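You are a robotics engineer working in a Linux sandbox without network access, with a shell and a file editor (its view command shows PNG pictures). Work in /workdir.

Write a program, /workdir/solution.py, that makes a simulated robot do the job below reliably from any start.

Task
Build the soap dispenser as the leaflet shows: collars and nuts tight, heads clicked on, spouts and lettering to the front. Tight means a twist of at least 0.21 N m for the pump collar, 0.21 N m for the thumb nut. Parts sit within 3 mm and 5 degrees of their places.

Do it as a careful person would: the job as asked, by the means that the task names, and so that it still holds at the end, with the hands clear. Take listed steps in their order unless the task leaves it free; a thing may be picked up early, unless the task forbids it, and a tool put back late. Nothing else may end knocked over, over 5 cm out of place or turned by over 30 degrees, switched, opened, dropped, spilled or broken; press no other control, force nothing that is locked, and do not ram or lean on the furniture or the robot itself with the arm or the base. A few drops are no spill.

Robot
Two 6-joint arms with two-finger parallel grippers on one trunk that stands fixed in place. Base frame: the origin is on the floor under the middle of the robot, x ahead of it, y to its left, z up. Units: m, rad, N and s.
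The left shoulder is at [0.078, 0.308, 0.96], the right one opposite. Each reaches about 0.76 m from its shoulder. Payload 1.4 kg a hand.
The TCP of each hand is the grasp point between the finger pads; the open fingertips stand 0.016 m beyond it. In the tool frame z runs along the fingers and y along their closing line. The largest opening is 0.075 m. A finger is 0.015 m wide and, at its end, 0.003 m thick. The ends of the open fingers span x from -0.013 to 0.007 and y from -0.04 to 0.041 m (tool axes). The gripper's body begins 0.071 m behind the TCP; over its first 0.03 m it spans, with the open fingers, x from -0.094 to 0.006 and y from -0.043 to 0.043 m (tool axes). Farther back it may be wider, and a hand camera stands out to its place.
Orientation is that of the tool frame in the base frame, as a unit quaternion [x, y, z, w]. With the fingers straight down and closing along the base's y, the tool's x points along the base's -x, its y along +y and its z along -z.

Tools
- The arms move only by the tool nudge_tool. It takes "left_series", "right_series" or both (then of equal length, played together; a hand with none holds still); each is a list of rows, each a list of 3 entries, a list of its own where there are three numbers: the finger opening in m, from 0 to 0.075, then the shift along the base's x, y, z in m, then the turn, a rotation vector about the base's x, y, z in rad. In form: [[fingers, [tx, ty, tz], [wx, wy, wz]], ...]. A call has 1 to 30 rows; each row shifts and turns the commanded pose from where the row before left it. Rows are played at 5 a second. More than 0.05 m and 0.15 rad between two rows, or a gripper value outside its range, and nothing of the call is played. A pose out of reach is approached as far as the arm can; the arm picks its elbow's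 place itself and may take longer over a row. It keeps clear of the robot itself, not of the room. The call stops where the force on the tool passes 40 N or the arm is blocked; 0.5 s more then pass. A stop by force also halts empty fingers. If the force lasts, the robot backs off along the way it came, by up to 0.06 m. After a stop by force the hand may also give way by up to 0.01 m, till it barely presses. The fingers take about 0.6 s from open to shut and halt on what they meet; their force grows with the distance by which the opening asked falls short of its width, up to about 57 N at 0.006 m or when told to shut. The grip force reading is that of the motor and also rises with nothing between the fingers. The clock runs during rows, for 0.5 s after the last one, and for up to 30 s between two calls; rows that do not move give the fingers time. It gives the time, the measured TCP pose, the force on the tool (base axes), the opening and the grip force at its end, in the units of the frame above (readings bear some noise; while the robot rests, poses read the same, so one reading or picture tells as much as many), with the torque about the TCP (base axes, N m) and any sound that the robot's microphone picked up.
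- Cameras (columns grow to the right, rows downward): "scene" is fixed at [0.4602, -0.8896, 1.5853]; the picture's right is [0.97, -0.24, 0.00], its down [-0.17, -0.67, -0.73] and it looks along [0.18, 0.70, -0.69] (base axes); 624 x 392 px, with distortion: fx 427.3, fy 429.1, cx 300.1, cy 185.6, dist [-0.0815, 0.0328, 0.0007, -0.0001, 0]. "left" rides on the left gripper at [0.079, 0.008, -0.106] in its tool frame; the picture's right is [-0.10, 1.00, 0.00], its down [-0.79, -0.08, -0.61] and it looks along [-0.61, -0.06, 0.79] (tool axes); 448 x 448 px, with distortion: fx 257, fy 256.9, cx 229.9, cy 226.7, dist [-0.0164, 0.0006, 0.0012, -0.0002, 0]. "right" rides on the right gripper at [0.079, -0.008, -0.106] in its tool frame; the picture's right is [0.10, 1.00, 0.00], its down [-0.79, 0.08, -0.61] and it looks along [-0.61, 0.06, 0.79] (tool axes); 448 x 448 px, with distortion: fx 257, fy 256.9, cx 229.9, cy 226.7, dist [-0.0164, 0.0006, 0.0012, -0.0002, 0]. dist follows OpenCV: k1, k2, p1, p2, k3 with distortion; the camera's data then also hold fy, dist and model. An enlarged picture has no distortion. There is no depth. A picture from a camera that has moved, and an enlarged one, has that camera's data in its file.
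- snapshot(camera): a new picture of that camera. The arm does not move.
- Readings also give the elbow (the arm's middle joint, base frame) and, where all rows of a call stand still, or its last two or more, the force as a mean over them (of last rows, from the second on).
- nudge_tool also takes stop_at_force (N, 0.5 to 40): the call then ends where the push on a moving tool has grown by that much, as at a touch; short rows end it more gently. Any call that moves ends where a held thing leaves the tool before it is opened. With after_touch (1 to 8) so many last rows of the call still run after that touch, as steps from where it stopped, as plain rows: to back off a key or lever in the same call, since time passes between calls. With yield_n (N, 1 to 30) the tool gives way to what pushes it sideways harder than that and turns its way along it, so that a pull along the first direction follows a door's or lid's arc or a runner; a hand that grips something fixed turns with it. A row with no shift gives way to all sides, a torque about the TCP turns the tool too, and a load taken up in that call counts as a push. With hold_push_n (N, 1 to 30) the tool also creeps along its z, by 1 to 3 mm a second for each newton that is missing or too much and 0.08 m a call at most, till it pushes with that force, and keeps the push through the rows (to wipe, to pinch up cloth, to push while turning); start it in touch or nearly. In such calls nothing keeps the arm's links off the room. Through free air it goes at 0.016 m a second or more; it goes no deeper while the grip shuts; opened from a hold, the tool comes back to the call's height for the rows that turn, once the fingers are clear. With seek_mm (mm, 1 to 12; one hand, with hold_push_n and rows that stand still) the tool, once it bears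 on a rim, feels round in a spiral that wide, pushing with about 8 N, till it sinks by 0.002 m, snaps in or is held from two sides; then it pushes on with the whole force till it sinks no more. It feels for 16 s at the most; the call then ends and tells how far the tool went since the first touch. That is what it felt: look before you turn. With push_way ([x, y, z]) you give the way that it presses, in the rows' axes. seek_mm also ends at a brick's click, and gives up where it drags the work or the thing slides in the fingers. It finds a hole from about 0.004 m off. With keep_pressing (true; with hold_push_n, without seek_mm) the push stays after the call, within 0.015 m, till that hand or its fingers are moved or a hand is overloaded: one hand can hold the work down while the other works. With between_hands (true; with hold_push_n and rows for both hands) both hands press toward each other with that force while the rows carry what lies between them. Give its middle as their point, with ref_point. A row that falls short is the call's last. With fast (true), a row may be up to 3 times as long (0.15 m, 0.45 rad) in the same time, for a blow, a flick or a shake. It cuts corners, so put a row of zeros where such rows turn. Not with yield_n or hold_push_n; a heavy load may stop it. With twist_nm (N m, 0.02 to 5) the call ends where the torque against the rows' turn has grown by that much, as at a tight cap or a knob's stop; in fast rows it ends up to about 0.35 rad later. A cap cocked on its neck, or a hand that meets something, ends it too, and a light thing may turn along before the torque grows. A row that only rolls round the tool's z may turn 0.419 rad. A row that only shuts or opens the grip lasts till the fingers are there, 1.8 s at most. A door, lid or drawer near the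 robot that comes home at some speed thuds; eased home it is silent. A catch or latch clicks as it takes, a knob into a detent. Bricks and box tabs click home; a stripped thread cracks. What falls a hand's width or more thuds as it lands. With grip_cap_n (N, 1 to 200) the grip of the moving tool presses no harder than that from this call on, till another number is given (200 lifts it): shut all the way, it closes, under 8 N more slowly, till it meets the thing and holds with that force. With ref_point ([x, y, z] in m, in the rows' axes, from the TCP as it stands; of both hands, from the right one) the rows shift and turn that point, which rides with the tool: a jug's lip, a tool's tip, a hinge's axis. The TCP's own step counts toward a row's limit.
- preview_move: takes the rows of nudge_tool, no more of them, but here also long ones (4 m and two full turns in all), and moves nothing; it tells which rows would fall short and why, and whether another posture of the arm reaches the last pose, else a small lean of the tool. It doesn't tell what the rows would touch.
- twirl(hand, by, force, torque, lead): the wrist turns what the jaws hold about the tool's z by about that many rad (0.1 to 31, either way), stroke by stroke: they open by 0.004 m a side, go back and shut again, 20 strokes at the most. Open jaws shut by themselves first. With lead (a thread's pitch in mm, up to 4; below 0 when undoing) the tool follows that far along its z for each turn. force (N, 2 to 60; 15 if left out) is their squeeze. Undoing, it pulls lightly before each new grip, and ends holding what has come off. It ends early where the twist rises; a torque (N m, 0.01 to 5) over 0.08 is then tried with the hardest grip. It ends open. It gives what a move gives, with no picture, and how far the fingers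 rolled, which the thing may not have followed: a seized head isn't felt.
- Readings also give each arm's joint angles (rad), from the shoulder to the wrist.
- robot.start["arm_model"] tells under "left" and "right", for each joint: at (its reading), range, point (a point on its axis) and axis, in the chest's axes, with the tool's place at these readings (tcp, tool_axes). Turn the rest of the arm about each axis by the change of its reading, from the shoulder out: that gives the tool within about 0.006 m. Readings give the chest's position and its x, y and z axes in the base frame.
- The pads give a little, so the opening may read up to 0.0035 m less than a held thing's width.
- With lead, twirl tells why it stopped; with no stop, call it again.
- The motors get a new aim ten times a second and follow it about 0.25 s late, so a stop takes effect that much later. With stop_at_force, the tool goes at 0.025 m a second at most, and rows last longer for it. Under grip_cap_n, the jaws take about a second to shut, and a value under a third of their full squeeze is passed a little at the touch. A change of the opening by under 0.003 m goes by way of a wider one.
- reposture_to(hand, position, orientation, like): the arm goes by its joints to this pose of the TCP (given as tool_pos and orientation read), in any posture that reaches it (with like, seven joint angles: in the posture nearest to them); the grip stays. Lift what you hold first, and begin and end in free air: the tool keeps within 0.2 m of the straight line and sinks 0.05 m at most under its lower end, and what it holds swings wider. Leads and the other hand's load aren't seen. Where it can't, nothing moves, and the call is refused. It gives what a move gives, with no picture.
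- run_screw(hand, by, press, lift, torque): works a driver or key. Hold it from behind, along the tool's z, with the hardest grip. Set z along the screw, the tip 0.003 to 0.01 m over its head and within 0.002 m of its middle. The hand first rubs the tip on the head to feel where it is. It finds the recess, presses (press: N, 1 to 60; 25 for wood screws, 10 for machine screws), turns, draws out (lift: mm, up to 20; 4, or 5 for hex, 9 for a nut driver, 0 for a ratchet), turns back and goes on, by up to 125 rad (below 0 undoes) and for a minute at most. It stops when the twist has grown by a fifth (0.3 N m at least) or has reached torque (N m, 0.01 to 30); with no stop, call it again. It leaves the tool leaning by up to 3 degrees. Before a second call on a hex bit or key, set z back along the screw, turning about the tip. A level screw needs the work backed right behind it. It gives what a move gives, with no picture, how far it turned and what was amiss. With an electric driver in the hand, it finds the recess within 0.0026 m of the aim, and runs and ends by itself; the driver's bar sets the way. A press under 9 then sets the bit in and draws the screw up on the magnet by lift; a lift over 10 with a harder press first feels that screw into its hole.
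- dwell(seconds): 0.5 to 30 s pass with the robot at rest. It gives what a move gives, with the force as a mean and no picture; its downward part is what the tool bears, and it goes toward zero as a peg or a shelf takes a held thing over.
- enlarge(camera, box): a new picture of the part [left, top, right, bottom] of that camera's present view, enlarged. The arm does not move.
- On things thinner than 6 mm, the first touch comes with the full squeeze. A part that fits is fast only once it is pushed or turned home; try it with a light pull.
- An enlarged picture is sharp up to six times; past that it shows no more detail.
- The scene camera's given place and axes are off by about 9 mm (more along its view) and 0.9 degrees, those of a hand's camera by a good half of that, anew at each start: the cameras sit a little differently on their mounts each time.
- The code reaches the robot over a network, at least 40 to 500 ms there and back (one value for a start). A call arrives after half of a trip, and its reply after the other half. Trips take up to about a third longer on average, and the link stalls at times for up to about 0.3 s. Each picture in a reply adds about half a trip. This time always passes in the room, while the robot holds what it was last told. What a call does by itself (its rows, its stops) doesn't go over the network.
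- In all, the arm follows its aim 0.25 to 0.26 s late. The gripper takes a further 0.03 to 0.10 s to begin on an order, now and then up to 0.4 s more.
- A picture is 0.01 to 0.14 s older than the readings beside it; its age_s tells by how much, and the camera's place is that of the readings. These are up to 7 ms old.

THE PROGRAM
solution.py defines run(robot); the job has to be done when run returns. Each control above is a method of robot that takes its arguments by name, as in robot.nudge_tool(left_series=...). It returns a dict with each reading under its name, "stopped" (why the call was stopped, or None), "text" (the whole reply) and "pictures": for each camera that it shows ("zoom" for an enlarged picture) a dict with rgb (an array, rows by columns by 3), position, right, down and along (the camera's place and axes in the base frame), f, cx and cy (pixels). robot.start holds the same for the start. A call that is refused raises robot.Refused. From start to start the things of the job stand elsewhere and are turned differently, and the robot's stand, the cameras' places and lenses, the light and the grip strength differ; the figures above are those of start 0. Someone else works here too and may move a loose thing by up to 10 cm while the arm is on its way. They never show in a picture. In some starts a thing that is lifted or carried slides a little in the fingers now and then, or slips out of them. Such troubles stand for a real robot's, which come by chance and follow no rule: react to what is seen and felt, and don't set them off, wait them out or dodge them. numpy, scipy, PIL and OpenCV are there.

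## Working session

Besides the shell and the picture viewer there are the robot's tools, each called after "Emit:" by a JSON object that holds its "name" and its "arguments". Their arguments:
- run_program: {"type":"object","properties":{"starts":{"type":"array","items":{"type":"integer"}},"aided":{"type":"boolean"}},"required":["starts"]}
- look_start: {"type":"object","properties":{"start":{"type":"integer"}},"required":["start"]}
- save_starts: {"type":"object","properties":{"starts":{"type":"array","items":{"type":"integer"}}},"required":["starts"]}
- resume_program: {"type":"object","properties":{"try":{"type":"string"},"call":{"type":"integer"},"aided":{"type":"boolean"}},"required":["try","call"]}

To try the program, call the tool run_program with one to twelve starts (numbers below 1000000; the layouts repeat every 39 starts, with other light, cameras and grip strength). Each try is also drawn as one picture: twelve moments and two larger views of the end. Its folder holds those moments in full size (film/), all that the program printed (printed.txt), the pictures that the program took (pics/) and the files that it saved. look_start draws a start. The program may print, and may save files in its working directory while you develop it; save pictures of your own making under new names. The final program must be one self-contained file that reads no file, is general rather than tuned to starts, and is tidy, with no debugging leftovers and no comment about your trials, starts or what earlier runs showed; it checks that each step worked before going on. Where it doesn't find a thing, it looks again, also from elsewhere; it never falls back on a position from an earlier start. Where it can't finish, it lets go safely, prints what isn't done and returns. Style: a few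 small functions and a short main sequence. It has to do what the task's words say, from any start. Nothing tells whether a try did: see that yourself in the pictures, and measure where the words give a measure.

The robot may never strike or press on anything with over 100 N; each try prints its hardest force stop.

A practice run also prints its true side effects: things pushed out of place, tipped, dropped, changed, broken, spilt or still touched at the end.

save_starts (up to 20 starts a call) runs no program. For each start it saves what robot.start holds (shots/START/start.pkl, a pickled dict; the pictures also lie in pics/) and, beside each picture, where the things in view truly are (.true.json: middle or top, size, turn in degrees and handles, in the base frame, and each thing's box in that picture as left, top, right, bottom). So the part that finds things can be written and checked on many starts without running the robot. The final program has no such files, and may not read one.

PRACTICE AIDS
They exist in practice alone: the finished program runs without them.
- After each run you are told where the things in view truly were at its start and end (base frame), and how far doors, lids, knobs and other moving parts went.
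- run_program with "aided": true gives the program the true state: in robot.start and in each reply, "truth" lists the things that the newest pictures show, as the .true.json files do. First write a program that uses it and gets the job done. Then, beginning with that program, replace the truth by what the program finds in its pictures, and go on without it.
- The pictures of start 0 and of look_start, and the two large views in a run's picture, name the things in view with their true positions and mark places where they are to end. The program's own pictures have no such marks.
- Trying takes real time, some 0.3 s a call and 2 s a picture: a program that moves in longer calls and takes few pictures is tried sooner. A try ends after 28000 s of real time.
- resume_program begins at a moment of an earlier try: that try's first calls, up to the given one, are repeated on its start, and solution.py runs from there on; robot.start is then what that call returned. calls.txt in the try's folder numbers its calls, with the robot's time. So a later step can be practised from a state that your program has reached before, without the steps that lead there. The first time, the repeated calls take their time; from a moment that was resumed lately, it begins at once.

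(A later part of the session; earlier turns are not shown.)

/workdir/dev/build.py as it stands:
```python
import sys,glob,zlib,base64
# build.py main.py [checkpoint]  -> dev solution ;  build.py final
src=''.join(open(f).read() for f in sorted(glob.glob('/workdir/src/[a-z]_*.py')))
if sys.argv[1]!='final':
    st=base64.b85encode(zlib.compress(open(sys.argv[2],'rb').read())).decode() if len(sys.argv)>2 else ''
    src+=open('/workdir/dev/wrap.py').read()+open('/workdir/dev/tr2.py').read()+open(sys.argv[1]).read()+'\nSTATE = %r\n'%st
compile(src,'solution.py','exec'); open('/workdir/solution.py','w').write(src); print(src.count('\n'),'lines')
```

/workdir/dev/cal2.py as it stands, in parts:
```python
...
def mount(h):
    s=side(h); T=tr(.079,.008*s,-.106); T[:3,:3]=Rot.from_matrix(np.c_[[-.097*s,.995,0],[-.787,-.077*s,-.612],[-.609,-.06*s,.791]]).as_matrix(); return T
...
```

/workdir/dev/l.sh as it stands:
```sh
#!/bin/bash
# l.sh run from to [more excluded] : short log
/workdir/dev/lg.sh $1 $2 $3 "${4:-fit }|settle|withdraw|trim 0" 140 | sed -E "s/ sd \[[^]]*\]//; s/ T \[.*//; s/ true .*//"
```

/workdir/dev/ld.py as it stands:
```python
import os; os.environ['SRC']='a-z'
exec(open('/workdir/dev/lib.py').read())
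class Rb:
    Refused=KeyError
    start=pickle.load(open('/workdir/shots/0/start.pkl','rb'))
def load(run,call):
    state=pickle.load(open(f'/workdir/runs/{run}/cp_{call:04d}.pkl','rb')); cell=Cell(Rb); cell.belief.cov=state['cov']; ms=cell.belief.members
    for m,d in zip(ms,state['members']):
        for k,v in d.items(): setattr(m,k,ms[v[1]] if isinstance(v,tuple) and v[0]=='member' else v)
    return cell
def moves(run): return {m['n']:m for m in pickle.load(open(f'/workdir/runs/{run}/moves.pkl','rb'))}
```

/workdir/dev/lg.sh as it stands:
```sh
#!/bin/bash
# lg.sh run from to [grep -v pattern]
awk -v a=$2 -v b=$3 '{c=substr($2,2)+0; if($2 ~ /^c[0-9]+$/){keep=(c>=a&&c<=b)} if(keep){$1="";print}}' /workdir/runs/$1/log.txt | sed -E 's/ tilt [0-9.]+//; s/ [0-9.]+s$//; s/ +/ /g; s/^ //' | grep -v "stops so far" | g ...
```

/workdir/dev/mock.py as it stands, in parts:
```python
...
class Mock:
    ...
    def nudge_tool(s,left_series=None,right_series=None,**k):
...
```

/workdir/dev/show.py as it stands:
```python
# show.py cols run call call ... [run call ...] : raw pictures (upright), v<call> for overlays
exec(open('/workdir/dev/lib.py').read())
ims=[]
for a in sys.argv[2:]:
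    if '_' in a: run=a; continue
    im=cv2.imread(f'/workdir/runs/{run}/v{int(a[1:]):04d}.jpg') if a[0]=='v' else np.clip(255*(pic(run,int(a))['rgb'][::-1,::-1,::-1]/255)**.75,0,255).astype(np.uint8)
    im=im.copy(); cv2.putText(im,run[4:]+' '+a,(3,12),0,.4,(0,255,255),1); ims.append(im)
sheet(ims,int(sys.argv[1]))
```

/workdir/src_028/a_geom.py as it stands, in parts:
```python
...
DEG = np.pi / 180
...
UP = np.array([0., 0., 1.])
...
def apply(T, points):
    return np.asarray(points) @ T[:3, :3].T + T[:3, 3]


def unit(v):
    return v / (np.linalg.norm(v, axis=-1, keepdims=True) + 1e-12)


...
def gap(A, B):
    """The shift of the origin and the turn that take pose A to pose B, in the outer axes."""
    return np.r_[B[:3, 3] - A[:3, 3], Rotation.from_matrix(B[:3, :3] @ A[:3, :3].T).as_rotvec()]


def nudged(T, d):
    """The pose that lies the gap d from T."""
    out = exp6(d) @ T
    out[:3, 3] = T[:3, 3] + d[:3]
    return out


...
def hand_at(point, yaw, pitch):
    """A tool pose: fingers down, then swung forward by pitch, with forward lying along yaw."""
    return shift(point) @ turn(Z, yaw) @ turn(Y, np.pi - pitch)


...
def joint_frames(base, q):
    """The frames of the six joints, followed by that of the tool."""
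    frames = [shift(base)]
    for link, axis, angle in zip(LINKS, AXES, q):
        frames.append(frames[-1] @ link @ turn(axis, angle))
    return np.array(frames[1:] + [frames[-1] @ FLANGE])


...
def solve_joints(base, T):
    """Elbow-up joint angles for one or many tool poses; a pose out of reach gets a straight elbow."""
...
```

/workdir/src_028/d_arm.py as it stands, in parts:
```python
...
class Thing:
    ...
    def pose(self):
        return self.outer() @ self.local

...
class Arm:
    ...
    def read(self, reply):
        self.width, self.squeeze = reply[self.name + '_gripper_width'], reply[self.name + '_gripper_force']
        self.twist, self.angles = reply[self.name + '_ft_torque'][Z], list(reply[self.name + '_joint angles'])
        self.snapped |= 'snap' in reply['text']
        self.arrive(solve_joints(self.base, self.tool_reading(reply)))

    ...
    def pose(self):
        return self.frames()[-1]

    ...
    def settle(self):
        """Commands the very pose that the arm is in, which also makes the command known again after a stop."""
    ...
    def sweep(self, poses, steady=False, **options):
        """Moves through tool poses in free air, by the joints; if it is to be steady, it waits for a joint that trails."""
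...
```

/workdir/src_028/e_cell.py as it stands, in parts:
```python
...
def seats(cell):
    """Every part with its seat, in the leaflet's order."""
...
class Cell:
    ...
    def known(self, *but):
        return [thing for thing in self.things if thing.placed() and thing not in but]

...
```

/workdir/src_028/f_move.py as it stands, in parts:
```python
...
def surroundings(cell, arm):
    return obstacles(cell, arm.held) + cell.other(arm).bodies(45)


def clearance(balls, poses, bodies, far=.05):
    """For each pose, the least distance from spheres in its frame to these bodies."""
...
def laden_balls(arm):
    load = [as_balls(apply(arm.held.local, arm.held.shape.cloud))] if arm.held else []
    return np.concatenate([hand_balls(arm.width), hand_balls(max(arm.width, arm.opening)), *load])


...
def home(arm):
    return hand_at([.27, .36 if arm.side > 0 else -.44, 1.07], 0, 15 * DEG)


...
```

Emit:
{"name": "run_program", "arguments": {"starts": [40]}}

```text
start 40: the program ran to its end; ended at 128 s after 152 calls; force stops 0; side effects: none; picture: runs/033_start40/film.png
truly, at the start (base frame, m): dispenser bracket middle [0.375, -0.098, 0.818], turned 75.0 degrees; shampoo plate middle [0.428, 0.225, 0.773], turned -90.0 degrees; shampoo refill middle [0.649, 0.242, 0.812], turned 115.0 degrees; pump insert middle [0.545, -0.323, 0.831], turned -90.0 degrees; conditioner plate middle [0.428, 0.135, 0.773], turned -90.0 degrees; conditioner refill middle [0.614, 0.143, 0.812], turned 11.0 degrees; pump insert middle [0.545, -0.385, 0.831], turned -90.0 degrees; body wash plate middle [0.428, 0.315, 0.773], turned -90.0 degrees; body wash refill middle [0.487, 0.007, 0.771], turned -38.0 degrees; pump insert middle [0.545, -0.447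, 0.831], turned -90.0 degrees; lock bar middle [0.353, 0.225, 0.77], turned -90.0 degrees; pump collar middle [0.478, -0.315, 0.766], turned -90.0 degrees; pump head middle [0.407, -0.315, 0.768], turned -90.0 degrees; pump collar middle [0.478, -0.385, 0.766], turned -90.0 degrees; pump head middle [0.407, -0.385, 0.768], turned -90.0 degrees; pump collar middle [0.478, -0.455, 0.766], turned -90.0 degrees
truly, at the end (base frame, m): dispenser bracket middle [0.375, -0.098, 0.818], turned 75.0 degrees; shampoo plate middle [0.428, 0.225, 0.773], turned -90.0 degrees; shampoo refill middle [0.649, 0.242, 0.812], turned 115.0 degrees; pump insert middle [0.545, -0.323, 0.831], turned -90.0 degrees; conditioner plate middle [0.428, 0.135, 0.773], turned -90.0 degrees; conditioner refill middle [0.614, 0.143, 0.812], turned 11.0 degrees; pump insert middle [0.545, -0.385, 0.831], turned -90.0 degrees; body wash plate middle [0.428, 0.315, 0.773], turned -90.0 degrees; body wash refill middle [0.487, 0.007, 0.771], turned -38.0 degrees; pump insert middle [0.545, -0.447, 0.831], turned -90.0 degrees; lock bar middle [0.353, 0.225, 0.77], turned -90.0 degrees; pump collar middle [0.478, -0.315, 0.766], turned -90.0 degrees; pump head middle [0.407, -0.315, 0.768], turned -90.0 degrees; pump collar middle [0.478, -0.385, 0.766], turned -90.0 degrees; pump head middle [0.407, -0.385, 0.768], turned -90.0 degrees; pump collar middle [0.478, -0.455, 0.766], turned -90.0 degrees
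start [171.6 162.5]
tiny [173.8 162.6]
many [173.7 162.9]
trims [173.5 163.1]
fast [173.7 163.1]
time: 119.9
left_tool_pos: [0.3396, 0.3772, 1.1056]
left_orientation: [-0.005, 0.987, 0.041, 0.157]
left_force: [-4.6, -1.2, -6.2]
left_ft_torque: [0.06, -0.06, 0.06]
left_gripper_width: 0.0701
left_g
short [177.9 156. ]
settle [171.5 162.6]
t 127 calls 51 real 84
```

```bash
cd /workdir; cat > dev/x3.py <<'E'
def dev_main(cell,state):
    arm=cell.left; R=arm.robot.r
    def edge(P0,d,lo,hi):
        for _ in range(8):
            t=(lo+hi)/2; g0=gap(arm.command,P0)
            r=R.preview_move(left_series=[[.07,g0[:3].tolist(),g0[3:].tolist()],[.07,(t*np.array(d)).tolist(),[0,0,0]]])
            if 'every' in r['text']: lo=t
            else: hi=t
        return lo*1e3
    def probe(tag):
        print(tag,np.array([edge(hand_at([.45,.3,.8],0,.3),[1,0,0],.159,.184)]))
    def test(tag,row,n=1):
        arm.settle()
        for _ in range(n):
            arm.read(R.nudge_tool(left_series=[[.07,row[:3],row[3:]]]*30))
            for _ in range(30): arm.command=nudged(arm.command,np.array(row,float))
        probe(tag)
    arm.sweep([hand_at([.4,.2,1.0],0,.4)]); arm.settle(); probe('base')
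    test('x .06',[.00006,0,0,0,0,0]); test('x -.14',[-.00014,0,0,0,0,0]); test('x .44',[.00044,0,0,0,0,0]); test('x .04 y 1',[.00004,.001,0,0,0,0])
    test('ry .04',[0,0,0,0,.00004,0],3); test('ry -.14',[0,0,0,0,-.00014,0],3); test('ry .4',[0,0,0,0,.0004,0]); test('ry -1.4',[0,0,0,0,-.0014,0])
E
python3 dev/build.py dev/x3.py
```

```text
2328 lines
```

Emit:
{"name": "run_program", "arguments": {"starts": [40]}}

```text
start 40: the program ran to its end; ended at 99 s after 94 calls; force stops 0; side effects: none; picture: runs/034_start40/film.png
truly, at the start (base frame, m): dispenser bracket middle [0.375, -0.098, 0.818], turned 75.0 degrees; shampoo plate middle [0.428, 0.225, 0.773], turned -90.0 degrees; shampoo refill middle [0.649, 0.242, 0.812], turned 115.0 degrees; pump insert middle [0.545, -0.323, 0.831], turned -90.0 degrees; conditioner plate middle [0.428, 0.135, 0.773], turned -90.0 degrees; conditioner refill middle [0.614, 0.143, 0.812], turned 11.0 degrees; pump insert middle [0.545, -0.385, 0.831], turned -90.0 degrees; body wash plate middle [0.428, 0.315, 0.773], turned -90.0 degrees; body wash refill middle [0.487, 0.007, 0.771], turned -38.0 degrees; pump insert middle [0.545, -0.447, 0.831], turned -90.0 degrees; lock bar middle [0.353, 0.225, 0.77], turned -90.0 degrees; pump collar middle [0.478, -0.315, 0.766], turned -90.0 degrees; pump head middle [0.407, -0.315, 0.768], turned -90.0 degrees; pump collar middle [0.478, -0.385, 0.766], turned -90.0 degrees; pump head middle [0.407, -0.385, 0.768], turned -90.0 degrees; pump collar middle [0.478, -0.455, 0.766], turned -90.0 degrees
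truly, at the end (base frame, m): dispenser bracket middle [0.375, -0.098, 0.818], turned 75.0 degrees; shampoo plate middle [0.428, 0.225, 0.773], turned -90.0 degrees; shampoo refill middle [0.649, 0.242, 0.812], turned 115.0 degrees; pump insert middle [0.545, -0.323, 0.831], turned -90.0 degrees; conditioner plate middle [0.428, 0.135, 0.773], turned -90.0 degrees; conditioner refill middle [0.614, 0.143, 0.812], turned 11.0 degrees; pump insert middle [0.545, -0.385, 0.831], turned -90.0 degrees; body wash plate middle [0.428, 0.315, 0.773], turned -90.0 degrees; body wash refill middle [0.487, 0.007, 0.771], turned -38.0 degrees; pump insert middle [0.545, -0.447, 0.831], turned -90.0 degrees; lock bar middle [0.353, 0.225, 0.77], turned -90.0 degrees; pump collar middle [0.478, -0.315, 0.766], turned -90.0 degrees; pump head middle [0.407, -0.315, 0.768], turned -90.0 degrees; pump collar middle [0.478, -0.385, 0.766], turned -90.0 degrees; pump head middle [0.407, -0.385, 0.768], turned -90.0 degrees; pump collar middle [0.478, -0.455, 0.766], turned -90.0 degrees
base [171.7]
x .06 [170.3]
x -.14 [170.3]
x .44 [172.7]
x .04 y 1 [172.7]
ry .04 [172.7]
ry -.14 [171.2]
ry .4 [171.9]
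ry -1.4 [171.5]
t 92 calls 10 real 55
```

```bash
cd /workdir; grep -E "   >" runs/028_start*/log.txt | grep -v snap | sed -E 's/runs.028_start//; s/.log.txt: *[0-9.]+//; s/out of reach, approached as far as the arm can//; s/the arm would meet the other arm/MEET/' | cut -c1-150
```

```text
40 c263    > left hand : row 14 (row 14: MEET; short by 0.004 m and 0.0 rad)
40 c263    > the left forearm leant on something, up to 4 N
52 c1408    > heard: thud
56 c381    > stopped in row 19 (left hand): the force on the tool passed its limit at 40 N (the readings are from after the stop); the commanded pose 
56 c1371    > right hand : row 17 (row 17: MEET; short by 0.035 m and 0.035 rad)
56 c1374    > left hand : row 1 (row 1: MEET; short by 0.035 m and 0.07 rad)
56 c1378    > right hand : row 1 (row 1: MEET; short by 0.025 m and 0.14 rad)
56 c1388    > right hand : row 2 (row 2: MEET; short by 0.006 m and 0.035 rad)
56 c1389    > right hand : row 2 (row 2: MEET; short by 0.005 m and 0.017 rad)
56 c1390    > right hand : row 1 (row 1: MEET; short by 0.005 m and 0.017 rad)
56 c1391    > right hand : row 1 (row 1: MEET; short by 0.027 m and 0.105 rad)
56 c1392    > right hand : row 1 (row 1: MEET; short by 0.024 m and 0.087 rad)
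56 c1393    > right hand : row 1 (row 1: MEET; short by 0.023 m and 0.087 rad)
56 c1395    > right hand : row 1 (row 1: MEET; short by 0.019 m and 0.035 rad)
56 c1396    > right hand : row 1 (row 1: MEET; short by 0.018 m and 0.07 rad)
56 c1397    > right hand : row 1 (row 1: MEET; short by 0.023 m and 0.087 rad)
56 c1398    > right hand : row 1 (row 1: MEET; short by 0.025 m and 0.087 rad)
56 c1399    > right hand : row 1 (row 1: MEET; short by 0.024 m and 0.087 rad)
56 c1400    > right hand : row 1 (row 1: MEET; short by 0.024 m and 0.087 rad)
56 c1406    > right hand : row 1 (row 1: MEET; short by 0.015 m and 0.035 rad)
56 c1407    > left hand : row 1 (row 1: MEET; short by 0.02 m and 0.052 rad)
56 c1410    > left hand : row 1 (row 1: MEET; short by 0.021 m and 0.035 rad)
56 c1412    > left hand : row 1 (row 1: MEET; short by 0.017 m and 0.0 rad)
56 c1415    > right hand : row 1 (row 1: MEET; short by 0.016 m and 0.035 rad)
56 c1416    > left hand : row 1 (row 1: MEET; short by 0.023 m and 0.052 rad)
56 c1419    > right hand : row 1 (row 1: MEET; short by 0.044 m and 0.052 rad)
56 c1422    > left hand : row 1 (row 1: MEET; short by 0.045 m and 0.035 rad)
56 c1426    > right hand : row 1 (row 1: MEET; short by 0.025 m and 0.14 rad)
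56 c1429    > right hand : row 2 (row 2: MEET; short by 0.01 m and 0.035 rad)
56 c1430    > right hand : row 1 (row 1: MEET; short by 0.011 m and 0.052 rad)
56 c1431    > right hand : row 1 (row 1: MEET; short by 0.023 m and 0.105 rad)
56 c1432    > right hand : row 1 (row 1: MEET; short by 0.023 m and 0.087 rad)
56 c1433    > right hand : row 1 (row 1: MEET; short by 0.023 m and 0.087 rad)
56 c1434    > right hand : row 1 (row 1: MEET; short by 0.023 m and 0.087 rad)
56 c1436    > right hand : row 1 (row 1: MEET; short by 0.018 m and 0.035 rad)
56 c1437    > right hand : row 1 (row 1: MEET; short by 0.019 m and 0.07 rad)
56 c1438    > right hand : row 1 (row 1: MEET; short by 0.021 m and 0.087 rad)
56 c1439    > right hand : row 1 (row 1: MEET; short by 0.024 m and 0.087 rad)
56 c1440    > right hand : row 1 (row 1: MEET; short by 0.024 m and 0.087 rad)
56 c1441    > right hand : row 1 (row 1: MEET; short by 0.024 m and 0.087 rad)
56 c1443    > right hand : row 1 (row 1: MEET; short by 0.017 m and 0.035 rad)
56 c1444    > right hand : row 1 (row 1: MEET; short by 0.019 m and 0.07 rad)
56 c1445    > right hand : row 1 (row 1: MEET; short by 0.02 m and 0.087 rad)
56 c1446    > right hand : row 1 (row 1: MEET; short by 0.024 m and 0.087 rad)
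56 c1447    > right hand : row 1 (row 1: MEET; short by 0.023 m and 0.087 rad)
56 c1448    > right hand : row 1 (row 1: MEET; short by 0.024 m and 0.087 rad)
56 c1464    > right hand : row 16 (row 16: MEET; short by 0.028 m and 0.052 rad)
56 c1470    > right hand : row 1 (row 1: joint 4 at its end (1 is at the shoulder); short by 0.014 m and 0.035 rad)
57 c314    > the left forearm leant on something, up to 18 N
57 c314    > stopped in row 11 (left hand): the arm was blocked (forearm on something outside); the commanded pose is now the measured one
57 c315    > the left forearm leant on something, up to 4 N
57 c332    > the left forearm leant on something, up to 14 N
57 c332    > stopped in row 11 (left hand): the arm was blocked (forearm on something outside); the commanded pose is now the measured one
58 c1206    > right hand : row 21 (row 21: MEET; short by 0.028 m and 0.017 rad)
58 c1213    > right hand : row 2 (row 2: the arm can't take that pose from this posture; short by 0.022 m and 0.07 rad)
58 c1216    > right hand : row 1 (row 1: the arm can't take that pose from this posture; short by 0.015 m and 0.105 rad)
```

```bash
cd /workdir; dev/l.sh 58 1196 1222 2>/dev/null | head -5; dev/l.sh 028_start58 1196 1222 | cut -c1-170; echo; dev/l.sh 028_start56 1358 1380 | cut -c1-170; cat > dev/t.py <<'E'
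exec(open('/workdir/dev/ld.py').read())
np.set_printoptions(precision=3,suppress=True,linewidth=200)
for run,n in (('028_start58',1206),('028_start56',1371),('028_start40',263),('028_start57',314)):
    M=moves(run); print(run,n)
    for name,side in (('left',1),('right',-1)):
        ks=[k for k in M if k<=n and M[k]['arm']==name][-2:]
        for k in ks:
            F=joint_frames([.06,.3*side,.96],M[k]['q']); print(' ',name,k,M[k]['q'],'elbow',F[2,:3,3],'wrist',F[3,:3,3],'tool',F[-1,:3,3])
E
python3 dev/t.py
```

```text
c1196 check_bracket
c1198 park nut 1
c1198 TROUBLE in park no grip brings the nut 1 to its place
c1198 FAILED recover : no grip brings the nut 1 to its place
c1198 recover
c1200 grip 75.0 -> 74.4 0N
c1203 check_bracket
c1205 plan nut 1 right w26 z12 yaw 0 pitch 14 slack 0.06 -> yaw 52 pitch 23 slack 0.58 final
c1205 enter right
c1206 > right hand out of reach, approached as far as the arm can: row 21 (row 21: the arm would meet the other arm; short by 0.028 m and 0.
c1209 post_observer right
c1212 SEAT nut 1 True (89.2 -88.5 61.9 | 2.5 -4.4 -25.0)
c1213 > right hand out of reach, approached as far as the arm can: row 2 (row 2: the arm can't take that pose from this posture; short by 0.
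c1215 SEAT nut 1 True (135.6 -137.3 78.4 | 4.0 -7.1 -37.7)
c1216 > right hand out of reach, approached as far as the arm can: row 1 (row 1: the arm can't take that pose from this posture; short by 0.
c1221 trim 6 (-149.59 121.10 -60.55 | -1.20 0.95 37.70) -> (-146.28 120.38 -49.50 | -15.45 6.26 36.78)
c1222 SEAT nut 1 False (133.9 -135.5 67.6 | 16.7 -13.1 -36.8)

c1361 trim 6 (-0.26 -0.35 -4.82 | 3.64 -4.69 0.03) -> (-0.81 -0.82 -5.76 | 4.30 -5.44 0.05)
c1361 TROUBLE in enter the nut 1 cannot be lined up with its seat
c1361 FAILED nut 1 : the nut 1 cannot be lined up with its seat
c1361 recover
c1363 grip 75.0 -> 73.0 0N
c1367 check_bracket
c1370 plan nut 1 right w26 z12 yaw -0 pitch 15 slack 0.04 -> yaw 25 pitch 13 slack 0.59 final
c1370 enter right
c1371 > right hand out of reach, approached as far as the arm can: row 17 (row 17: the arm would meet the other arm; short by 0.035 m and 0.
c1373 post_observer right
c1374 > left hand out of reach, approached as far as the arm can: row 1 (row 1: the arm would meet the other arm; short by 0.035 m and 0.07 
c1377 SEAT nut 1 True (29.1 -33.8 45.6 | 4.3 16.9 -1.9)
c1378 > right hand out of reach, approached as far as the arm can: row 1 (row 1: the arm would meet the other arm; short by 0.025 m and 0.14
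c1380 SEAT nut 1 True (29.1 -33.7 46.0 | 4.3 16.8 -1.7)
028_start58 1206
  left 1200 [-0.733  0.12  -0.067 -0.455 -0.01   0.051] elbow [0.098 0.265 1.222] wrist [0.282 0.1   1.269] tool [0.32  0.061 1.031]
  left 1204 [-0.721  0.127 -0.061 -0.452 -0.011  0.048] elbow [0.1   0.265 1.222] wrist [0.287 0.101 1.266] tool [0.322 0.065 1.026]
  right 1187 [ 0.885  0.844 -0.746 -0.529  0.026  0.041] elbow [ 0.198 -0.132  1.135] wrist [0.356 0.061 1.171] tool [0.392 0.11  0.934]
  right 1189 [-0.568 -0.086 -0.039 -0.126  0.157  0.575] elbow [ 0.058 -0.299  1.223] wrist [ 0.256 -0.425  1.313] tool [ 0.278 -0.436  1.069]
028_start56 1371
  left 1363 [-0.242 -0.18   0.546 -0.872 -0.744 -0.844] elbow [0.034 0.307 1.22 ] wrist [0.277 0.246 1.188] tool [0.333 0.141 0.983]
  left 1369 [-0.96   0.452 -0.494 -0.389 -0.029  0.038] elbow [0.138 0.189 1.198] wrist [ 0.276 -0.009  1.268] tool [ 0.306 -0.063  1.031]
  right 1368 [-0.595 -0.074 -0.06  -0.111  0.169  0.594] elbow [ 0.06  -0.3    1.223] wrist [ 0.255 -0.432  1.315] tool [ 0.276 -0.442  1.072]
  right 1371 [ 0.48   0.837 -0.748 -0.139  0.219 -0.078] elbow [ 0.252 -0.2    1.137] wrist [ 0.473 -0.085  1.175] tool [ 0.426 -0.065  0.938]
028_start40 263
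  left 246 [ 0.316 -0.21   0.074 -0.09  -0.099 -0.244] elbow [0.027 0.289 1.218] wrist [0.25  0.362 1.311] tool [0.263 0.36  1.067]
  left 263 [-0.853  0.965 -0.738 -0.422  0.42   0.924] elbow [0.216 0.122 1.11 ] wrist [ 0.382 -0.068  1.114] tool [ 0.422 -0.06   0.873]
  right 259 [ 0.592 -0.169  0.228 -0.467  0.034  0.002] elbow [ 0.04  -0.314  1.22 ] wrist [ 0.246 -0.175  1.266] tool [ 0.288 -0.14   1.028]
  right 261 [ 0.599 -0.169  0.235 -0.467  0.029  0.003] elbow [ 0.04  -0.314  1.22 ] wrist [ 0.245 -0.174  1.264] tool [ 0.286 -0.14   1.026]
028_start57 314
  left 278 [-1.157  1.023 -0.581 -0.97   0.715  0.929] elbow [0.159 0.075 1.097] wrist [ 0.258 -0.151  1.047] tool [ 0.37  -0.2    0.841]
  left 283 [ 0.314 -0.202  0.055 -0.089 -0.113 -0.22 ] elbow [0.029 0.29  1.219] wrist [0.251 0.362 1.314] tool [0.267 0.358 1.07 ]
  right 310 [ 0.492 -0.226  0.27  -0.513 -0.031  0.05 ] elbow [ 0.025 -0.319  1.217] wrist [ 0.243 -0.202  1.266] tool [ 0.308 -0.175  1.032]
  right 312 [ 0.481 -0.228  0.272 -0.514 -0.031  0.053] elbow [ 0.025 -0.318  1.217] wrist [ 0.244 -0.204  1.266] tool [ 0.309 -0.178  1.032]
```

```bash
cd /workdir; dev/l.sh 028_start57 107 160 xxx | cut -c1-150 | head -70
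```

```text
c107 fit l orange refill OK sc 0.52 tint 1.00 n 322 sur 0.9 moved (-1.99 1.43 -0.86 | -0.29 -0.42 -0.30) truth [ 4.6 -9.9 -0.3]
c107 CHECKPOINT make_room
c107 plan orange plate left w44 z24 yaw -1 pitch 46 slack 0.24 -> yaw -3 pitch 46 slack 0.44 final
c107 pick left orange plate
c109 fit l orange plate OK sc 0.58 tint 0.70 n 335 sur 6.3 moved (-1.65 -0.58 -0.60 | -0.36 3.72 -0.62) truth [ 1.8 -3.6 -0. ]
c111 fit l orange plate OK sc 0.43 tint 0.47 n 336 sur 3.5 moved (0.55 -0.78 0.41 | 0.18 0.80 -0.75) truth [ 2.2 -4.1 -0. ]
c113 trim 2 (1.47 0.72 -2.18 | 0.05 0.84 -0.65) -> (0.89 -0.09 -1.17 | -0.21 0.62 -0.26)
c114 grip 0.0 -> 43.0 59N
c116 fit l orange plate OK sc 0.55 tint 0.89 n 362 sur 9.3 moved (-0.09 0.02 0.35 | 0.21 4.20 1.49) truth [ 2.9 -5.6 -0.1]
c116 enter left
c119 fit l orange plate OK sc 0.47 tint 0.89 n 362 sur 5.5 moved (0.48 0.05 -0.16 | 0.14 1.19 0.75) truth [-10.2 -5.8 1.7]
c119 post_observer left
c120 fit l bracket OK sc 0.37 tint 1.00 n 888 sur 7.7 moved (-1.90 -5.10 1.43 | -0.66 -0.28 -0.04) truth [-9.7 -3.5 0.3]
c120 fit l orange plate OK sc 0.56 tint 0.94 n 120 sur 3.8 moved (0.55 -0.09 -0.16 | -0.08 0.06 -0.12) truth [-7.8 -2.8 -0.5]
c120 SEAT orange plate True (-1.9 5.4 21.9 | 1.5 1.7 0.2)
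c122 fit l bracket OK sc 0.41 tint 0.98 n 756 sur 13.6 moved (-0.63 -1.71 1.99 | -0.35 0.08 -0.20) truth [-10.3 -3.4 0.3]
c122 fit l orange plate OK sc 0.51 tint 0.89 n 304 sur 0.7 moved (0.14 -0.01 0.01 | 0.04 0.03 0.11) truth [-8.7 -2.7 -0.4]
c122 SEAT orange plate True (-1.3 -0.9 16.9 | 0.4 0.4 -0.1)
c125 trim 3 (2.03 -0.90 -1.91 | -0.97 -0.61 0.10) -> (-0.01 -0.11 -1.52 | -0.41 -0.12 -0.17)
c126 fit l bracket OK sc 0.42 tint 1.00 n 731 sur 7.2 moved (-0.29 1.28 -1.03 | 0.12 0.18 0.01) truth [-10.2 -2.9 0.3]
c126 fit l orange plate OK sc 0.50 tint 0.89 n 297 sur 0.8 moved (0.13 -0.00 -0.00 | 0.02 0.04 0.03) truth [-7. -3.1 -0.8]
c126 SEAT orange plate True (1.5 -2.9 17.5 | -0.1 -0.2 0.2)
c132 trim 6 (-0.64 1.12 -2.48 | -0.48 -0.01 -0.20) -> (0.59 0.49 -0.94 | -0.66 0.13 -0.22)
c133 fit l bracket OK sc 0.43 tint 1.00 n 698 sur 9.0 moved (0.22 -1.49 1.73 | -0.30 -0.11 -0.05) truth [-10.5 -3.1 0.3]
c133 fit l orange plate OK sc 0.55 tint 0.89 n 299 sur 0.7 moved (0.02 -0.01 0.00 | 0.04 0.01 0.24) truth [-8.2 -2.4 -0.1]
c133 SEAT orange plate True (0.6 -0.8 14.1 | 0.6 -0.2 0.5)
c141 sink 8.1 4 False 8 moved (0.09 1.53 -6.05 | 0.21 0.12 0.12) F [-1.6, 3.9, 7.8]
c142 fit l bracket OK sc 0.41 tint 1.00 n 555 sur 27.9 moved (0.06 1.59 -2.56 | 0.31 0.32 -0.61) truth [-9.5 -2.7 0.2]
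c142 fit l orange plate OK sc 0.61 tint 0.89 n 195 sur 2.9 moved (-0.42 0.02 -0.12 | 0.06 -0.03 -0.00) truth [-7.5 -2.3 -0.8]
c142 SEAT orange plate True (1.0 -1.4 10.6 | 0.7 -0.4 1.2)
c144 fit l bracket OK sc 0.41 tint 1.00 n 803 sur 11.3 moved (0.73 -1.31 2.33 | -0.39 -0.24 0.18) truth [-9.6 -2.6 0.3]
c144 fit l orange plate OK sc 0.51 tint 0.89 n 300 sur 1.2 moved (0.31 -0.02 0.07 | 0.01 -0.07 0.02) truth [-7.6 -2.2 -0.5]
c144 SEAT orange plate True (0.6 1.5 16.7 | 0.4 0.3 -0.2)
c148 trim 4 (-0.01 -3.20 -1.74 | -0.99 -0.50 0.21) -> (0.20 0.06 1.85 | -0.35 0.14 0.04)
c149 fit l bracket OK sc 0.37 tint 1.00 n 669 sur 13.5 moved (-0.36 -1.99 0.19 | -0.05 0.15 -0.12) truth [-9.6 -3.7 0.3]
c149 fit l orange plate OK sc 0.55 tint 0.89 n 300 sur 1.0 moved (0.11 -0.00 0.02 | 0.02 -0.02 -0.00) truth [-9. -2.9 0.4]
c149 SEAT orange plate True (1.3 1.1 12.7 | 0.3 -0.4 -0.0)
c154 trim 5 (-1.18 -1.47 2.34 | -0.41 0.35 0.05) -> (0.03 -0.20 0.48 | 0.08 0.08 0.11)
c155 fit l bracket OK sc 0.41 tint 0.98 n 693 sur 4.5 moved (-0.61 0.31 -0.57 | 0.00 0.02 -0.27) truth [-9.9 -3.4 0.3]
c155 fit l orange plate OK sc 0.51 tint 0.89 n 299 sur 0.5 moved (0.07 -0.00 0.00 | 0.01 0.03 0.02) truth [-9.2 -3.1 -0.1]
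c155 SEAT orange plate True (1.9 -1.7 15.1 | -0.3 -0.3 0.0)
c158 trim 3 (-1.33 0.66 -0.11 | -0.07 0.10 -0.04) -> (0.37 -0.22 0.23 | -0.23 -0.07 -0.05)
c159 fit l bracket OK sc 0.41 tint 0.96 n 700 sur 3.4 moved (-0.52 -0.46 -0.10 | -0.09 -0.01 -0.21) truth [-10.3 -3.4 0.3]
c159 fit l orange plate OK sc 0.51 tint 0.89 n 299 sur 0.5 moved (0.06 -0.00 0.00 | 0.00 0.01 -0.03) truth [-9.1 -3.1 -0.4]
c159 SEAT orange plate True (1.5 -0.8 14.8 | 0.0 -0.1 0.1)
c160 trim 1 (-1.01 -0.19 0.21 | -0.37 -0.03 -0.12) -> (-0.70 -0.32 0.13 | -0.21 -0.12 -0.17)
```

```bash
cd /workdir; cat > dev/t.py <<'E'
exec(open('/workdir/dev/ld.py').read())
np.set_printoptions(precision=3,suppress=True,linewidth=200)
cell=load('028_start57',337); M=moves('028_start57'); cell.left.q=M[118]['q'] if 118 in M else M[117]['q']; cell.right.q=solve_joints(cell.right.base,home(cell.right))
arm=cell.right; thing=cell.left.held; seat=cell.seats[thing]; point=seat.pose()[:3,3]+.011*UP; print(point,cell.left.pose()[:3,3])
distance=.29
line = np.arctan2(*(point - arm.base)[1::-1])
options = np.array(list(itertools.product(range(-90, 91, 15), range(-16, 57, 8), (8, 16, 24), (1, 1.15, 1.3, 1.6))))
poses = np.array([hand_at([0, 0, 0], line + a * DEG, b * DEG) for a, b, _, _ in options])
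sight = np.c_[-np.sin(options[:, 2] * DEG), 0 * options[:, 2], np.cos(options[:, 2] * DEG)] * options[:, 3:] * distance
poses[:, :3, 3] = point - np.einsum('nij,nj->ni', poses[:, :3, :3], sight + arm.mount[:3, 3])
slack = arm.slack(poses); ok=slack>.06
costs = (((options - [20, 20, 18, 1]) / [30, 15, 10, .25]) ** 2).sum(1) + (.14 / np.maximum(slack, .06)) ** 2
rank=np.argsort(np.argsort(np.where(ok,costs,1e9)))
c=clearance(laden_balls(arm),poses,surroundings(cell,arm),.06); print(ok.sum(),(ok&(c>.04)).sum(),(ok&(c>.02)).sum())
for k in sorted(np.flatnonzero(ok&(c>.03)),key=lambda k:rank[k])[:15]: print(options[k],rank[k],c[k].round(3),poses[k,:3,3],slack[k].round(2))
E
python3 dev/t.py; python3 dev/show.py 3 028_start57 v120 v133 v142
```

```text
[ 0.371 -0.203  0.777] [ 0.357 -0.199  0.816]
656 1 6
[45.  40.  24.   1.3] 450 0.041 [ 0.267 -0.384  0.911] 0.07
[45.  48.   8.   1.3] 509 0.032 [ 0.281 -0.359  0.975] 0.08
```

View /workdir/dev/v.png

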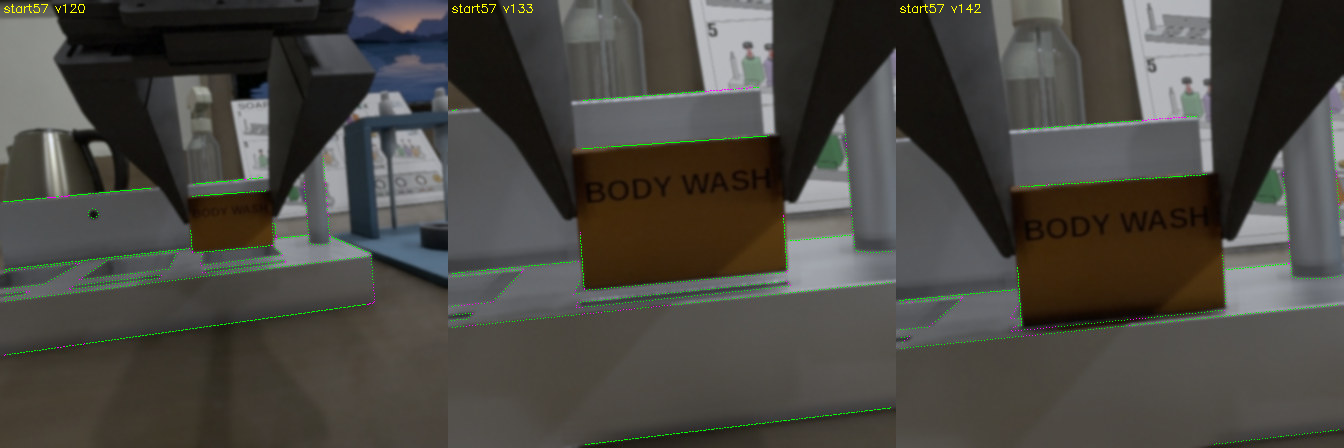

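```bash
cd /workdir; cat >> dev/t.py <<'E'
print('sideways')
options = np.array(list(itertools.product(range(-90, 91, 15), range(-16, 57, 8), (8, 16, 24), (1, 1.15, 1.3, 1.6),(-24,0,24))))
poses = np.array([hand_at([0, 0, 0], line + a * DEG, b * DEG) for a, b, *_ in options])
sight = unit(np.c_[-np.sin(options[:, 2] * DEG), np.tan(options[:, 4]*DEG), np.cos(options[:, 2] * DEG)]) * options[:, 3:4] * distance
poses[:, :3, 3] = point - np.einsum('nij,nj->ni', poses[:, :3, :3], sight + arm.mount[:3, 3])
slack = arm.slack(poses); ok=slack>.06
B=surroundings(cell,arm); N=['trunk','room']+[t.name for t in cell.known()]+['fore','body','hand']
C=np.array([clearance(laden_balls(arm),poses[ok],[b],.06) for b in B]); print({n:(c<.04).sum() for n,c in zip(N,C)},ok.sum())
c=np.full(len(poses),-1.); c[ok]=C.min(0)
for k in np.flatnonzero(c>.04): print(options[k],c[k].round(3),poses[k,:3,3],slack[k].round(2),apply(poses[k],arm.mount[:3,3]))
E
python3 dev/t.py
```

```text
[ 0.371 -0.203  0.777] [ 0.357 -0.199  0.816]
656 1 6
[45.  40.  24.   1.3] 450 0.041 [ 0.267 -0.384  0.911] 0.07
[45.  48.   8.   1.3] 509 0.032 [ 0.281 -0.359  0.975] 0.08
sideways
{'trunk': np.int64(468), 'room': np.int64(196), 'left mat': np.int64(1), 'right mat': np.int64(67), 'bracket': np.int64(131), 'green plate': np.int64(0), 'purple plate': np.int64(0), 'orange plate': np.int64(0), 'green refill': np.int64(0), 'purple refill': np.int64(0), 'orange refill': np.int64(0), 'insert 1': np.int64(35), 'insert 2': np.int64(12), 'insert 3': np.int64(53), 'collar 1': np.int64(0), 'collar 2': np.int64(0), 'collar 3': np.int64(0), 'head 1': np.int64(0), 'head 2': np.int64(0), 'head 3': np.int64(2), 'nut 1': np.int64(1), 'nut 2': np.int64(0), 'lock bar': np.int64(1), 'fore': np.int64(1617), 'body': np.int64(1897), 'hand':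 np.int64(767)} 2063
[-15.    8.   24.    1.6  24. ] 0.05 [ 0.248 -0.389  1.041] 0.07 [ 0.154 -0.401  1.136]
[-15.   16.   16.    1.6  24. ] 0.057 [ 0.26  -0.389  1.055] 0.13 [ 0.154 -0.401  1.136]
[-15.   24.    8.    1.6  24. ] 0.06 [ 0.27  -0.388  1.071] 0.19 [ 0.154 -0.401  1.136]
[-15.   24.   16.    1.6  24. ] 0.041 [ 0.223 -0.39   1.036] 0.23 [ 0.107 -0.403  1.101]
[-15.   32.    8.    1.6  24. ] 0.044 [ 0.231 -0.39   1.053] 0.18 [ 0.107 -0.403  1.101]
[ 0.   8.  24.   1.6 24. ] 0.06 [ 0.3   -0.415  1.041] 0.07 [ 0.213 -0.45   1.136]
[ 0.  16.  16.   1.6 24. ] 0.06 [ 0.312 -0.411  1.055] 0.12 [ 0.213 -0.45   1.136]
[ 0.  16.  24.   1.6 24. ] 0.06 [ 0.266 -0.425  1.021] 0.22 [ 0.167 -0.464  1.101]
[ 0.  24.   8.   1.6 24. ] 0.06 [ 0.322 -0.408  1.071] 0.17 [ 0.213 -0.45   1.136]
[ 0.  24.  16.   1.6 24. ] 0.06 [ 0.276 -0.422  1.036] 0.24 [ 0.167 -0.464  1.101]
[ 0.  24.  24.   1.6 24. ] 0.06 [ 0.236 -0.435  0.995] 0.32 [ 0.127 -0.477  1.06 ]
[ 0.  32.   8.   1.6 24. ] 0.06 [ 0.284 -0.42   1.053] 0.27 [ 0.167 -0.464  1.101]
[ 0.  32.  16.   1.6 24. ] 0.06 [ 0.243 -0.433  1.012] 0.31 [ 0.127 -0.477  1.06 ]
[ 0.  32.  24.   1.6 24. ] 0.051 [ 0.208 -0.443  0.965] 0.34 [ 0.092 -0.488  1.014]
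[ 0.  40.   8.   1.3 24. ] 0.041 [ 0.294 -0.38   0.977] 0.26 [ 0.173 -0.425  1.007]
[ 0.  40.   8.   1.6 24. ] 0.06 [ 0.248 -0.431  1.03 ] 0.3 [ 0.127 -0.477  1.06 ]
[ 0.  40.  16.   1.3 24. ] 0.043 [ 0.266 -0.388  0.939] 0.21 [ 0.144 -0.434  0.969]
[ 0.  40.  16.   1.6 24. ] 0.06 [ 0.214 -0.442  0.983] 0.32 [ 0.092 -0.488  1.014]
[ 0.  48.   8.   1.3 24. ] 0.045 [ 0.269 -0.387  0.957] 0.15 [ 0.144 -0.434  0.969]
[ 0.  48.   8.   1.6 24. ] 0.06 [ 0.216 -0.441  1.001] 0.24 [ 0.092 -0.488  1.014]
[15.  16.  24.   1.6 24. ] 0.06 [ 0.328 -0.445  1.021] 0.18 [ 0.242 -0.508  1.101]
[15.  24.   8.   1.6 24. ] 0.06 [ 0.377 -0.414  1.071] 0.08 [ 0.282 -0.482  1.136]
[15.  24.  16.   1.3 24. ] 0.041 [ 0.36  -0.382  0.975] 0.51 [ 0.266 -0.451  1.04 ]
[15.  24.  16.   1.6 24. ] 0.06 [ 0.336 -0.439  1.036] 0.19 [ 0.242 -0.508  1.101]
[15.  24.  24.   1.6 24. ] 0.06 [ 0.3   -0.462  0.995] 0.29 [ 0.206 -0.531  1.06 ]
[15.  32.   8.   1.3 24. ] 0.043 [ 0.367 -0.378  0.992] 0.55 [ 0.266 -0.451  1.04 ]
[15.  32.   8.   1.6 24. ] 0.06 [ 0.343 -0.435  1.053] 0.19 [ 0.242 -0.508  1.101]
[15.  32.  16.   1.3 24. ] 0.046 [ 0.338 -0.396  0.959] 0.61 [ 0.237 -0.469  1.007]
[15.  32.  16.   1.6 24. ] 0.06 [ 0.307 -0.458  1.012] 0.27 [ 0.206 -0.531  1.06 ]
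[15.  32.  24.   1.3 24. ] 0.051 [ 0.313 -0.412  0.921] 0.6 [ 0.212 -0.485  0.969]
[15.  32.  24.   1.6 24. ] 0.06 [ 0.276 -0.477  0.965] 0.38 [ 0.175 -0.55   1.014]
[15.  40.   8.   1.3 24. ] 0.054 [ 0.343 -0.393  0.977] 0.56 [ 0.237 -0.469  1.007]
[15.  40.   8.   1.6 24. ] 0.06 [ 0.312 -0.455  1.03 ] 0.25 [ 0.206 -0.531  1.06 ]
[15.  40.  16.   1.3 24. ] 0.057 [ 0.318 -0.409  0.939] 0.55 [ 0.212 -0.485  0.969]
[15.  40.  16.   1.6 24. ] 0.06 [ 0.281 -0.474  0.983] 0.32 [ 0.175 -0.55   1.014]
[15.  40.  24.   1.6 24. ] 0.058 [ 0.256 -0.49   0.932] 0.32 [ 0.15  -0.566  0.962]
[15.  48.   8.   1.3 24. ] 0.058 [ 0.32  -0.408  0.957] 0.52 [ 0.212 -0.485  0.969]
[15.  48.   8.   1.6 24. ] 0.06 [ 0.283 -0.473  1.001] 0.24 [ 0.175 -0.55   1.014]
[15.  48.  16.   1.6 24. ] 0.06 [ 0.258 -0.489  0.95 ] 0.21 [ 0.15  -0.566  0.962]
[15.  56.   8.   1.6 24. ] 0.06 [ 0.259 -0.488  0.969] 0.06 [ 0.15  -0.566  0.962]
[30.  16.   8.   1.3 24. ] 0.046 [ 0.455 -0.327  1.011] 0.16 [ 0.389 -0.41   1.091]
[30.  16.  24.   1.3 24. ] 0.044 [ 0.4   -0.386  0.96 ] 0.38 [ 0.334 -0.47   1.04 ]
[30.  16.  24.   1.6 24. ] 0.06 [ 0.392 -0.448  1.021] 0.07 [ 0.325 -0.531  1.101]
[30.  24.  16.   1.3 24. ] 0.047 [ 0.407 -0.379  0.975] 0.4 [ 0.334 -0.47   1.04 ]
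[30.  24.  24.   1.3 24. ] 0.05 [ 0.384 -0.404  0.942] 0.5 [ 0.31  -0.495  1.007]
[30.  24.  24.   1.6 24. ] 0.06 [ 0.37  -0.472  0.995] 0.18 [ 0.296 -0.562  1.06 ]
[30.  32.   8.   1.3 24. ] 0.045 [ 0.413 -0.373  0.992] 0.42 [ 0.334 -0.47   1.04 ]
[30.  32.  16.   1.3 24. ] 0.059 [ 0.389 -0.398  0.959] 0.5 [ 0.31  -0.495  1.007]
[30.  32.  16.   1.6 24. ] 0.06 [ 0.375 -0.466  1.012] 0.14 [ 0.296 -0.562  1.06 ]
[30.  32.  24.   1.3 24. ] 0.06 [ 0.369 -0.42   0.921] 0.6 [ 0.29  -0.517  0.969]
[30.  32.  24.   1.6 24. ] 0.06 [ 0.35  -0.493  0.965] 0.26 [ 0.272 -0.589  1.014]
[30.  40.   8.   1.3 24. ] 0.06 [ 0.393 -0.394  0.977] 0.49 [ 0.31  -0.495  1.007]
[30.  40.   8.   1.6 24. ] 0.06 [ 0.379 -0.462  1.03 ] 0.09 [ 0.296 -0.562  1.06 ]
[30.  40.  16.   1.3 24. ] 0.06 [ 0.373 -0.416  0.939] 0.57 [ 0.29  -0.517  0.969]
[30.  40.  16.   1.6 24. ] 0.06 [ 0.354 -0.489  0.983] 0.18 [ 0.272 -0.589  1.014]
[30.   40.   24.    1.15 24.  ] 0.043 [ 0.368 -0.396  0.88 ] 0.65 [ 0.285 -0.496  0.91 ]
[30.  40.  24.   1.3 24. ] 0.06 [ 0.357 -0.434  0.897] 0.49 [ 0.274 -0.534  0.928]
[30.  40.  24.   1.6 24. ] 0.06 [ 0.334 -0.51   0.932] 0.21 [ 0.252 -0.611  0.962]
[30.   48.    8.    1.15 24.  ] 0.044 [ 0.384 -0.378  0.935] 0.7 [ 0.3   -0.481  0.947]
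[30.  48.   8.   1.3 24. ] 0.06 [ 0.375 -0.414  0.957] 0.53 [ 0.29  -0.517  0.969]
[30.  48.   8.   1.6 24. ] 0.06 [ 0.356 -0.486  1.001] 0.08 [ 0.272 -0.589  1.014]
[30.   48.   16.    1.15 24.  ] 0.051 [ 0.37  -0.393  0.898] 0.6 [ 0.285 -0.496  0.91 ]
[30.  48.  16.   1.3 24. ] 0.06 [ 0.359 -0.432  0.915] 0.42 [ 0.274 -0.534  0.928]
[30.  48.  16.   1.6 24. ] 0.06 [ 0.336 -0.508  0.95 ] 0.11 [ 0.252 -0.611  0.962]
[30.   48.   24.    1.15 24.  ] 0.06 [ 0.359 -0.405  0.859] 0.52 [ 0.275 -0.508  0.871]
[30.  48.  24.   1.3 24. ] 0.06 [ 0.346 -0.445  0.871] 0.33 [ 0.262 -0.548  0.883]
[30.   56.    8.    1.15 24.  ] 0.06 [ 0.37  -0.393  0.917] 0.54 [ 0.285 -0.496  0.91 ]
[30.  56.   8.   1.3 24. ] 0.06 [ 0.359 -0.431  0.934] 0.32 [ 0.274 -0.534  0.928]
[30.   56.   16.    1.15 24.  ] 0.06 [ 0.359 -0.405  0.877] 0.44 [ 0.275 -0.508  0.871]
[30.  56.  16.   1.3 24. ] 0.06 [ 0.347 -0.445  0.889] 0.22 [ 0.262 -0.548  0.883]
[30.   56.   24.    1.15 24.  ] 0.044 [ 0.352 -0.412  0.836] 0.38 [ 0.268 -0.515  0.83 ]
[30.  56.  24.   1.3 24. ] 0.052 [ 0.339 -0.453  0.843] 0.15 [ 0.254 -0.556  0.836]
[45.  24.  16.   1.3 24. ] 0.042 [ 0.452 -0.363  0.975] 0.25 [ 0.404 -0.47   1.04 ]
[45.  32.   8.   1.3 24. ] 0.043 [ 0.455 -0.356  0.992] 0.24 [ 0.404 -0.47   1.04 ]
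[45.  32.  16.   1.3 24. ] 0.049 [ 0.439 -0.387  0.959] 0.32 [ 0.388 -0.501  1.007]
[45.  40.   8.   1.3 24. ] 0.056 [ 0.442 -0.382  0.977] 0.27 [ 0.388 -0.501  1.007]
[45.  40.  24.   1.3  0. ] 0.041 [ 0.267 -0.384  0.911] 0.07 [ 0.214 -0.503  0.942]
[45.  48.   8.   1.3 24. ] 0.047 [ 0.429 -0.406  0.957] 0.26 [ 0.374 -0.527  0.969]
```

```bash
cd /workdir; grep -n -E "CHECKPOINT|FAILED" runs/028_start56/log.txt | cut -c1-120 | head -12;  dev/l.sh 028_start56 345 400 | cut -c1-150
```

```text
76: 198.3 c84 CHECKPOINT survey
146: 359.1 c161 CHECKPOINT make_room
187: 417.2 c201 CHECKPOINT orange plate
236: 476.4 c238 CHECKPOINT purple plate
367: 632.4 c371 FAILED green plate : the green plate sticks 3 mm above its seat
383: 655.0 c381 FAILED green plate : the left arm was stopped in row 19 (left hand): the force on the tool passed its li
446: 733.3 c436 CHECKPOINT green plate
523: 815.8 c494 CHECKPOINT orange refill
615: 896.3 c544 CHECKPOINT purple refill
702:1021.9 c619 CHECKPOINT green refill
756:1101.3 c671 CHECKPOINT insert 1
814:1181.6 c728 CHECKPOINT insert 2
c348 sink 7.8 4 False 7 moved (0.98 -1.08 -0.47 | 0.05 -0.03 -0.02) F [-0.9, 1.3, 8.4]
c349 SEAT green plate True (-0.1 2.1 3.2 | -0.1 1.0 -0.2)
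c357 sink 8.2 6 False 8 moved (1.69 -0.22 -0.95 | 0.06 0.01 0.05) F [-3.9, 5.2, 8.9]
c358 SEAT green plate False (0.2 1.7 3.0 | -0.2 0.9 -0.2)
c370 sink 8.0 8 False 11 moved (1.15 -0.36 -1.01 | 0.45 0.28 -0.00) F [-4.1, 6.1, 11.4]
c371 SEAT green plate True (0.4 2.8 3.3 | 1.0 1.3 0.0)
c371 TROUBLE in push_home the green plate sticks 3 mm above its seat
c371 FAILED green plate : the green plate sticks 3 mm above its seat
c371 recover
c376 grip 68.8 -> 69.0 0N
c377 check_bracket
c380 plan green plate left w3 z22 yaw -0 pitch 14 slack 0.03 -> yaw -95 pitch 13 slack 0.65 final
c380 enter left
c381 STOPPED stopped in row 19 (left hand): the force on the tool passed its limit at 40 N (the readings are from after the stop); the comma
c381 > stopped in row 19 (left hand): the force on the tool passed its limit at 40 N (the readings are from after the stop); the commanded p
c381 TROUBLE in enter the left arm was stopped in row 19 (left hand): the force on the tool passed its limit at 40 N (the readings are from 
c381 FAILED green plate : the left arm was stopped in row 19 (left hand): the force on the tool passed its limit at 40 N (the readings are f
c381 recover
c387 grip 75.0 -> 75.1 0N
c388 check_bracket
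c391 plan green plate left w3 z22 yaw -0 pitch 15 slack 0.03 -> yaw -95 pitch 13 slack 0.65 final
c391 enter left
c393 SLID green plate
c393 post_observer left
c394 SEAT green plate True (0.6 16.3 25.8 | 22.5 -0.0 0.3)
c396 SEAT green plate True (-2.0 -1.7 16.3 | 0.7 -0.2 -0.6)
c399 trim 3 (3.52 0.01 -1.35 | -1.14 -0.23 0.65) -> (-0.40 -0.12 1.15 | -0.62 0.47 0.48)
c400 SEAT green plate True (0.4 -0.0 13.3 | 1.0 -0.7 -0.3)
```

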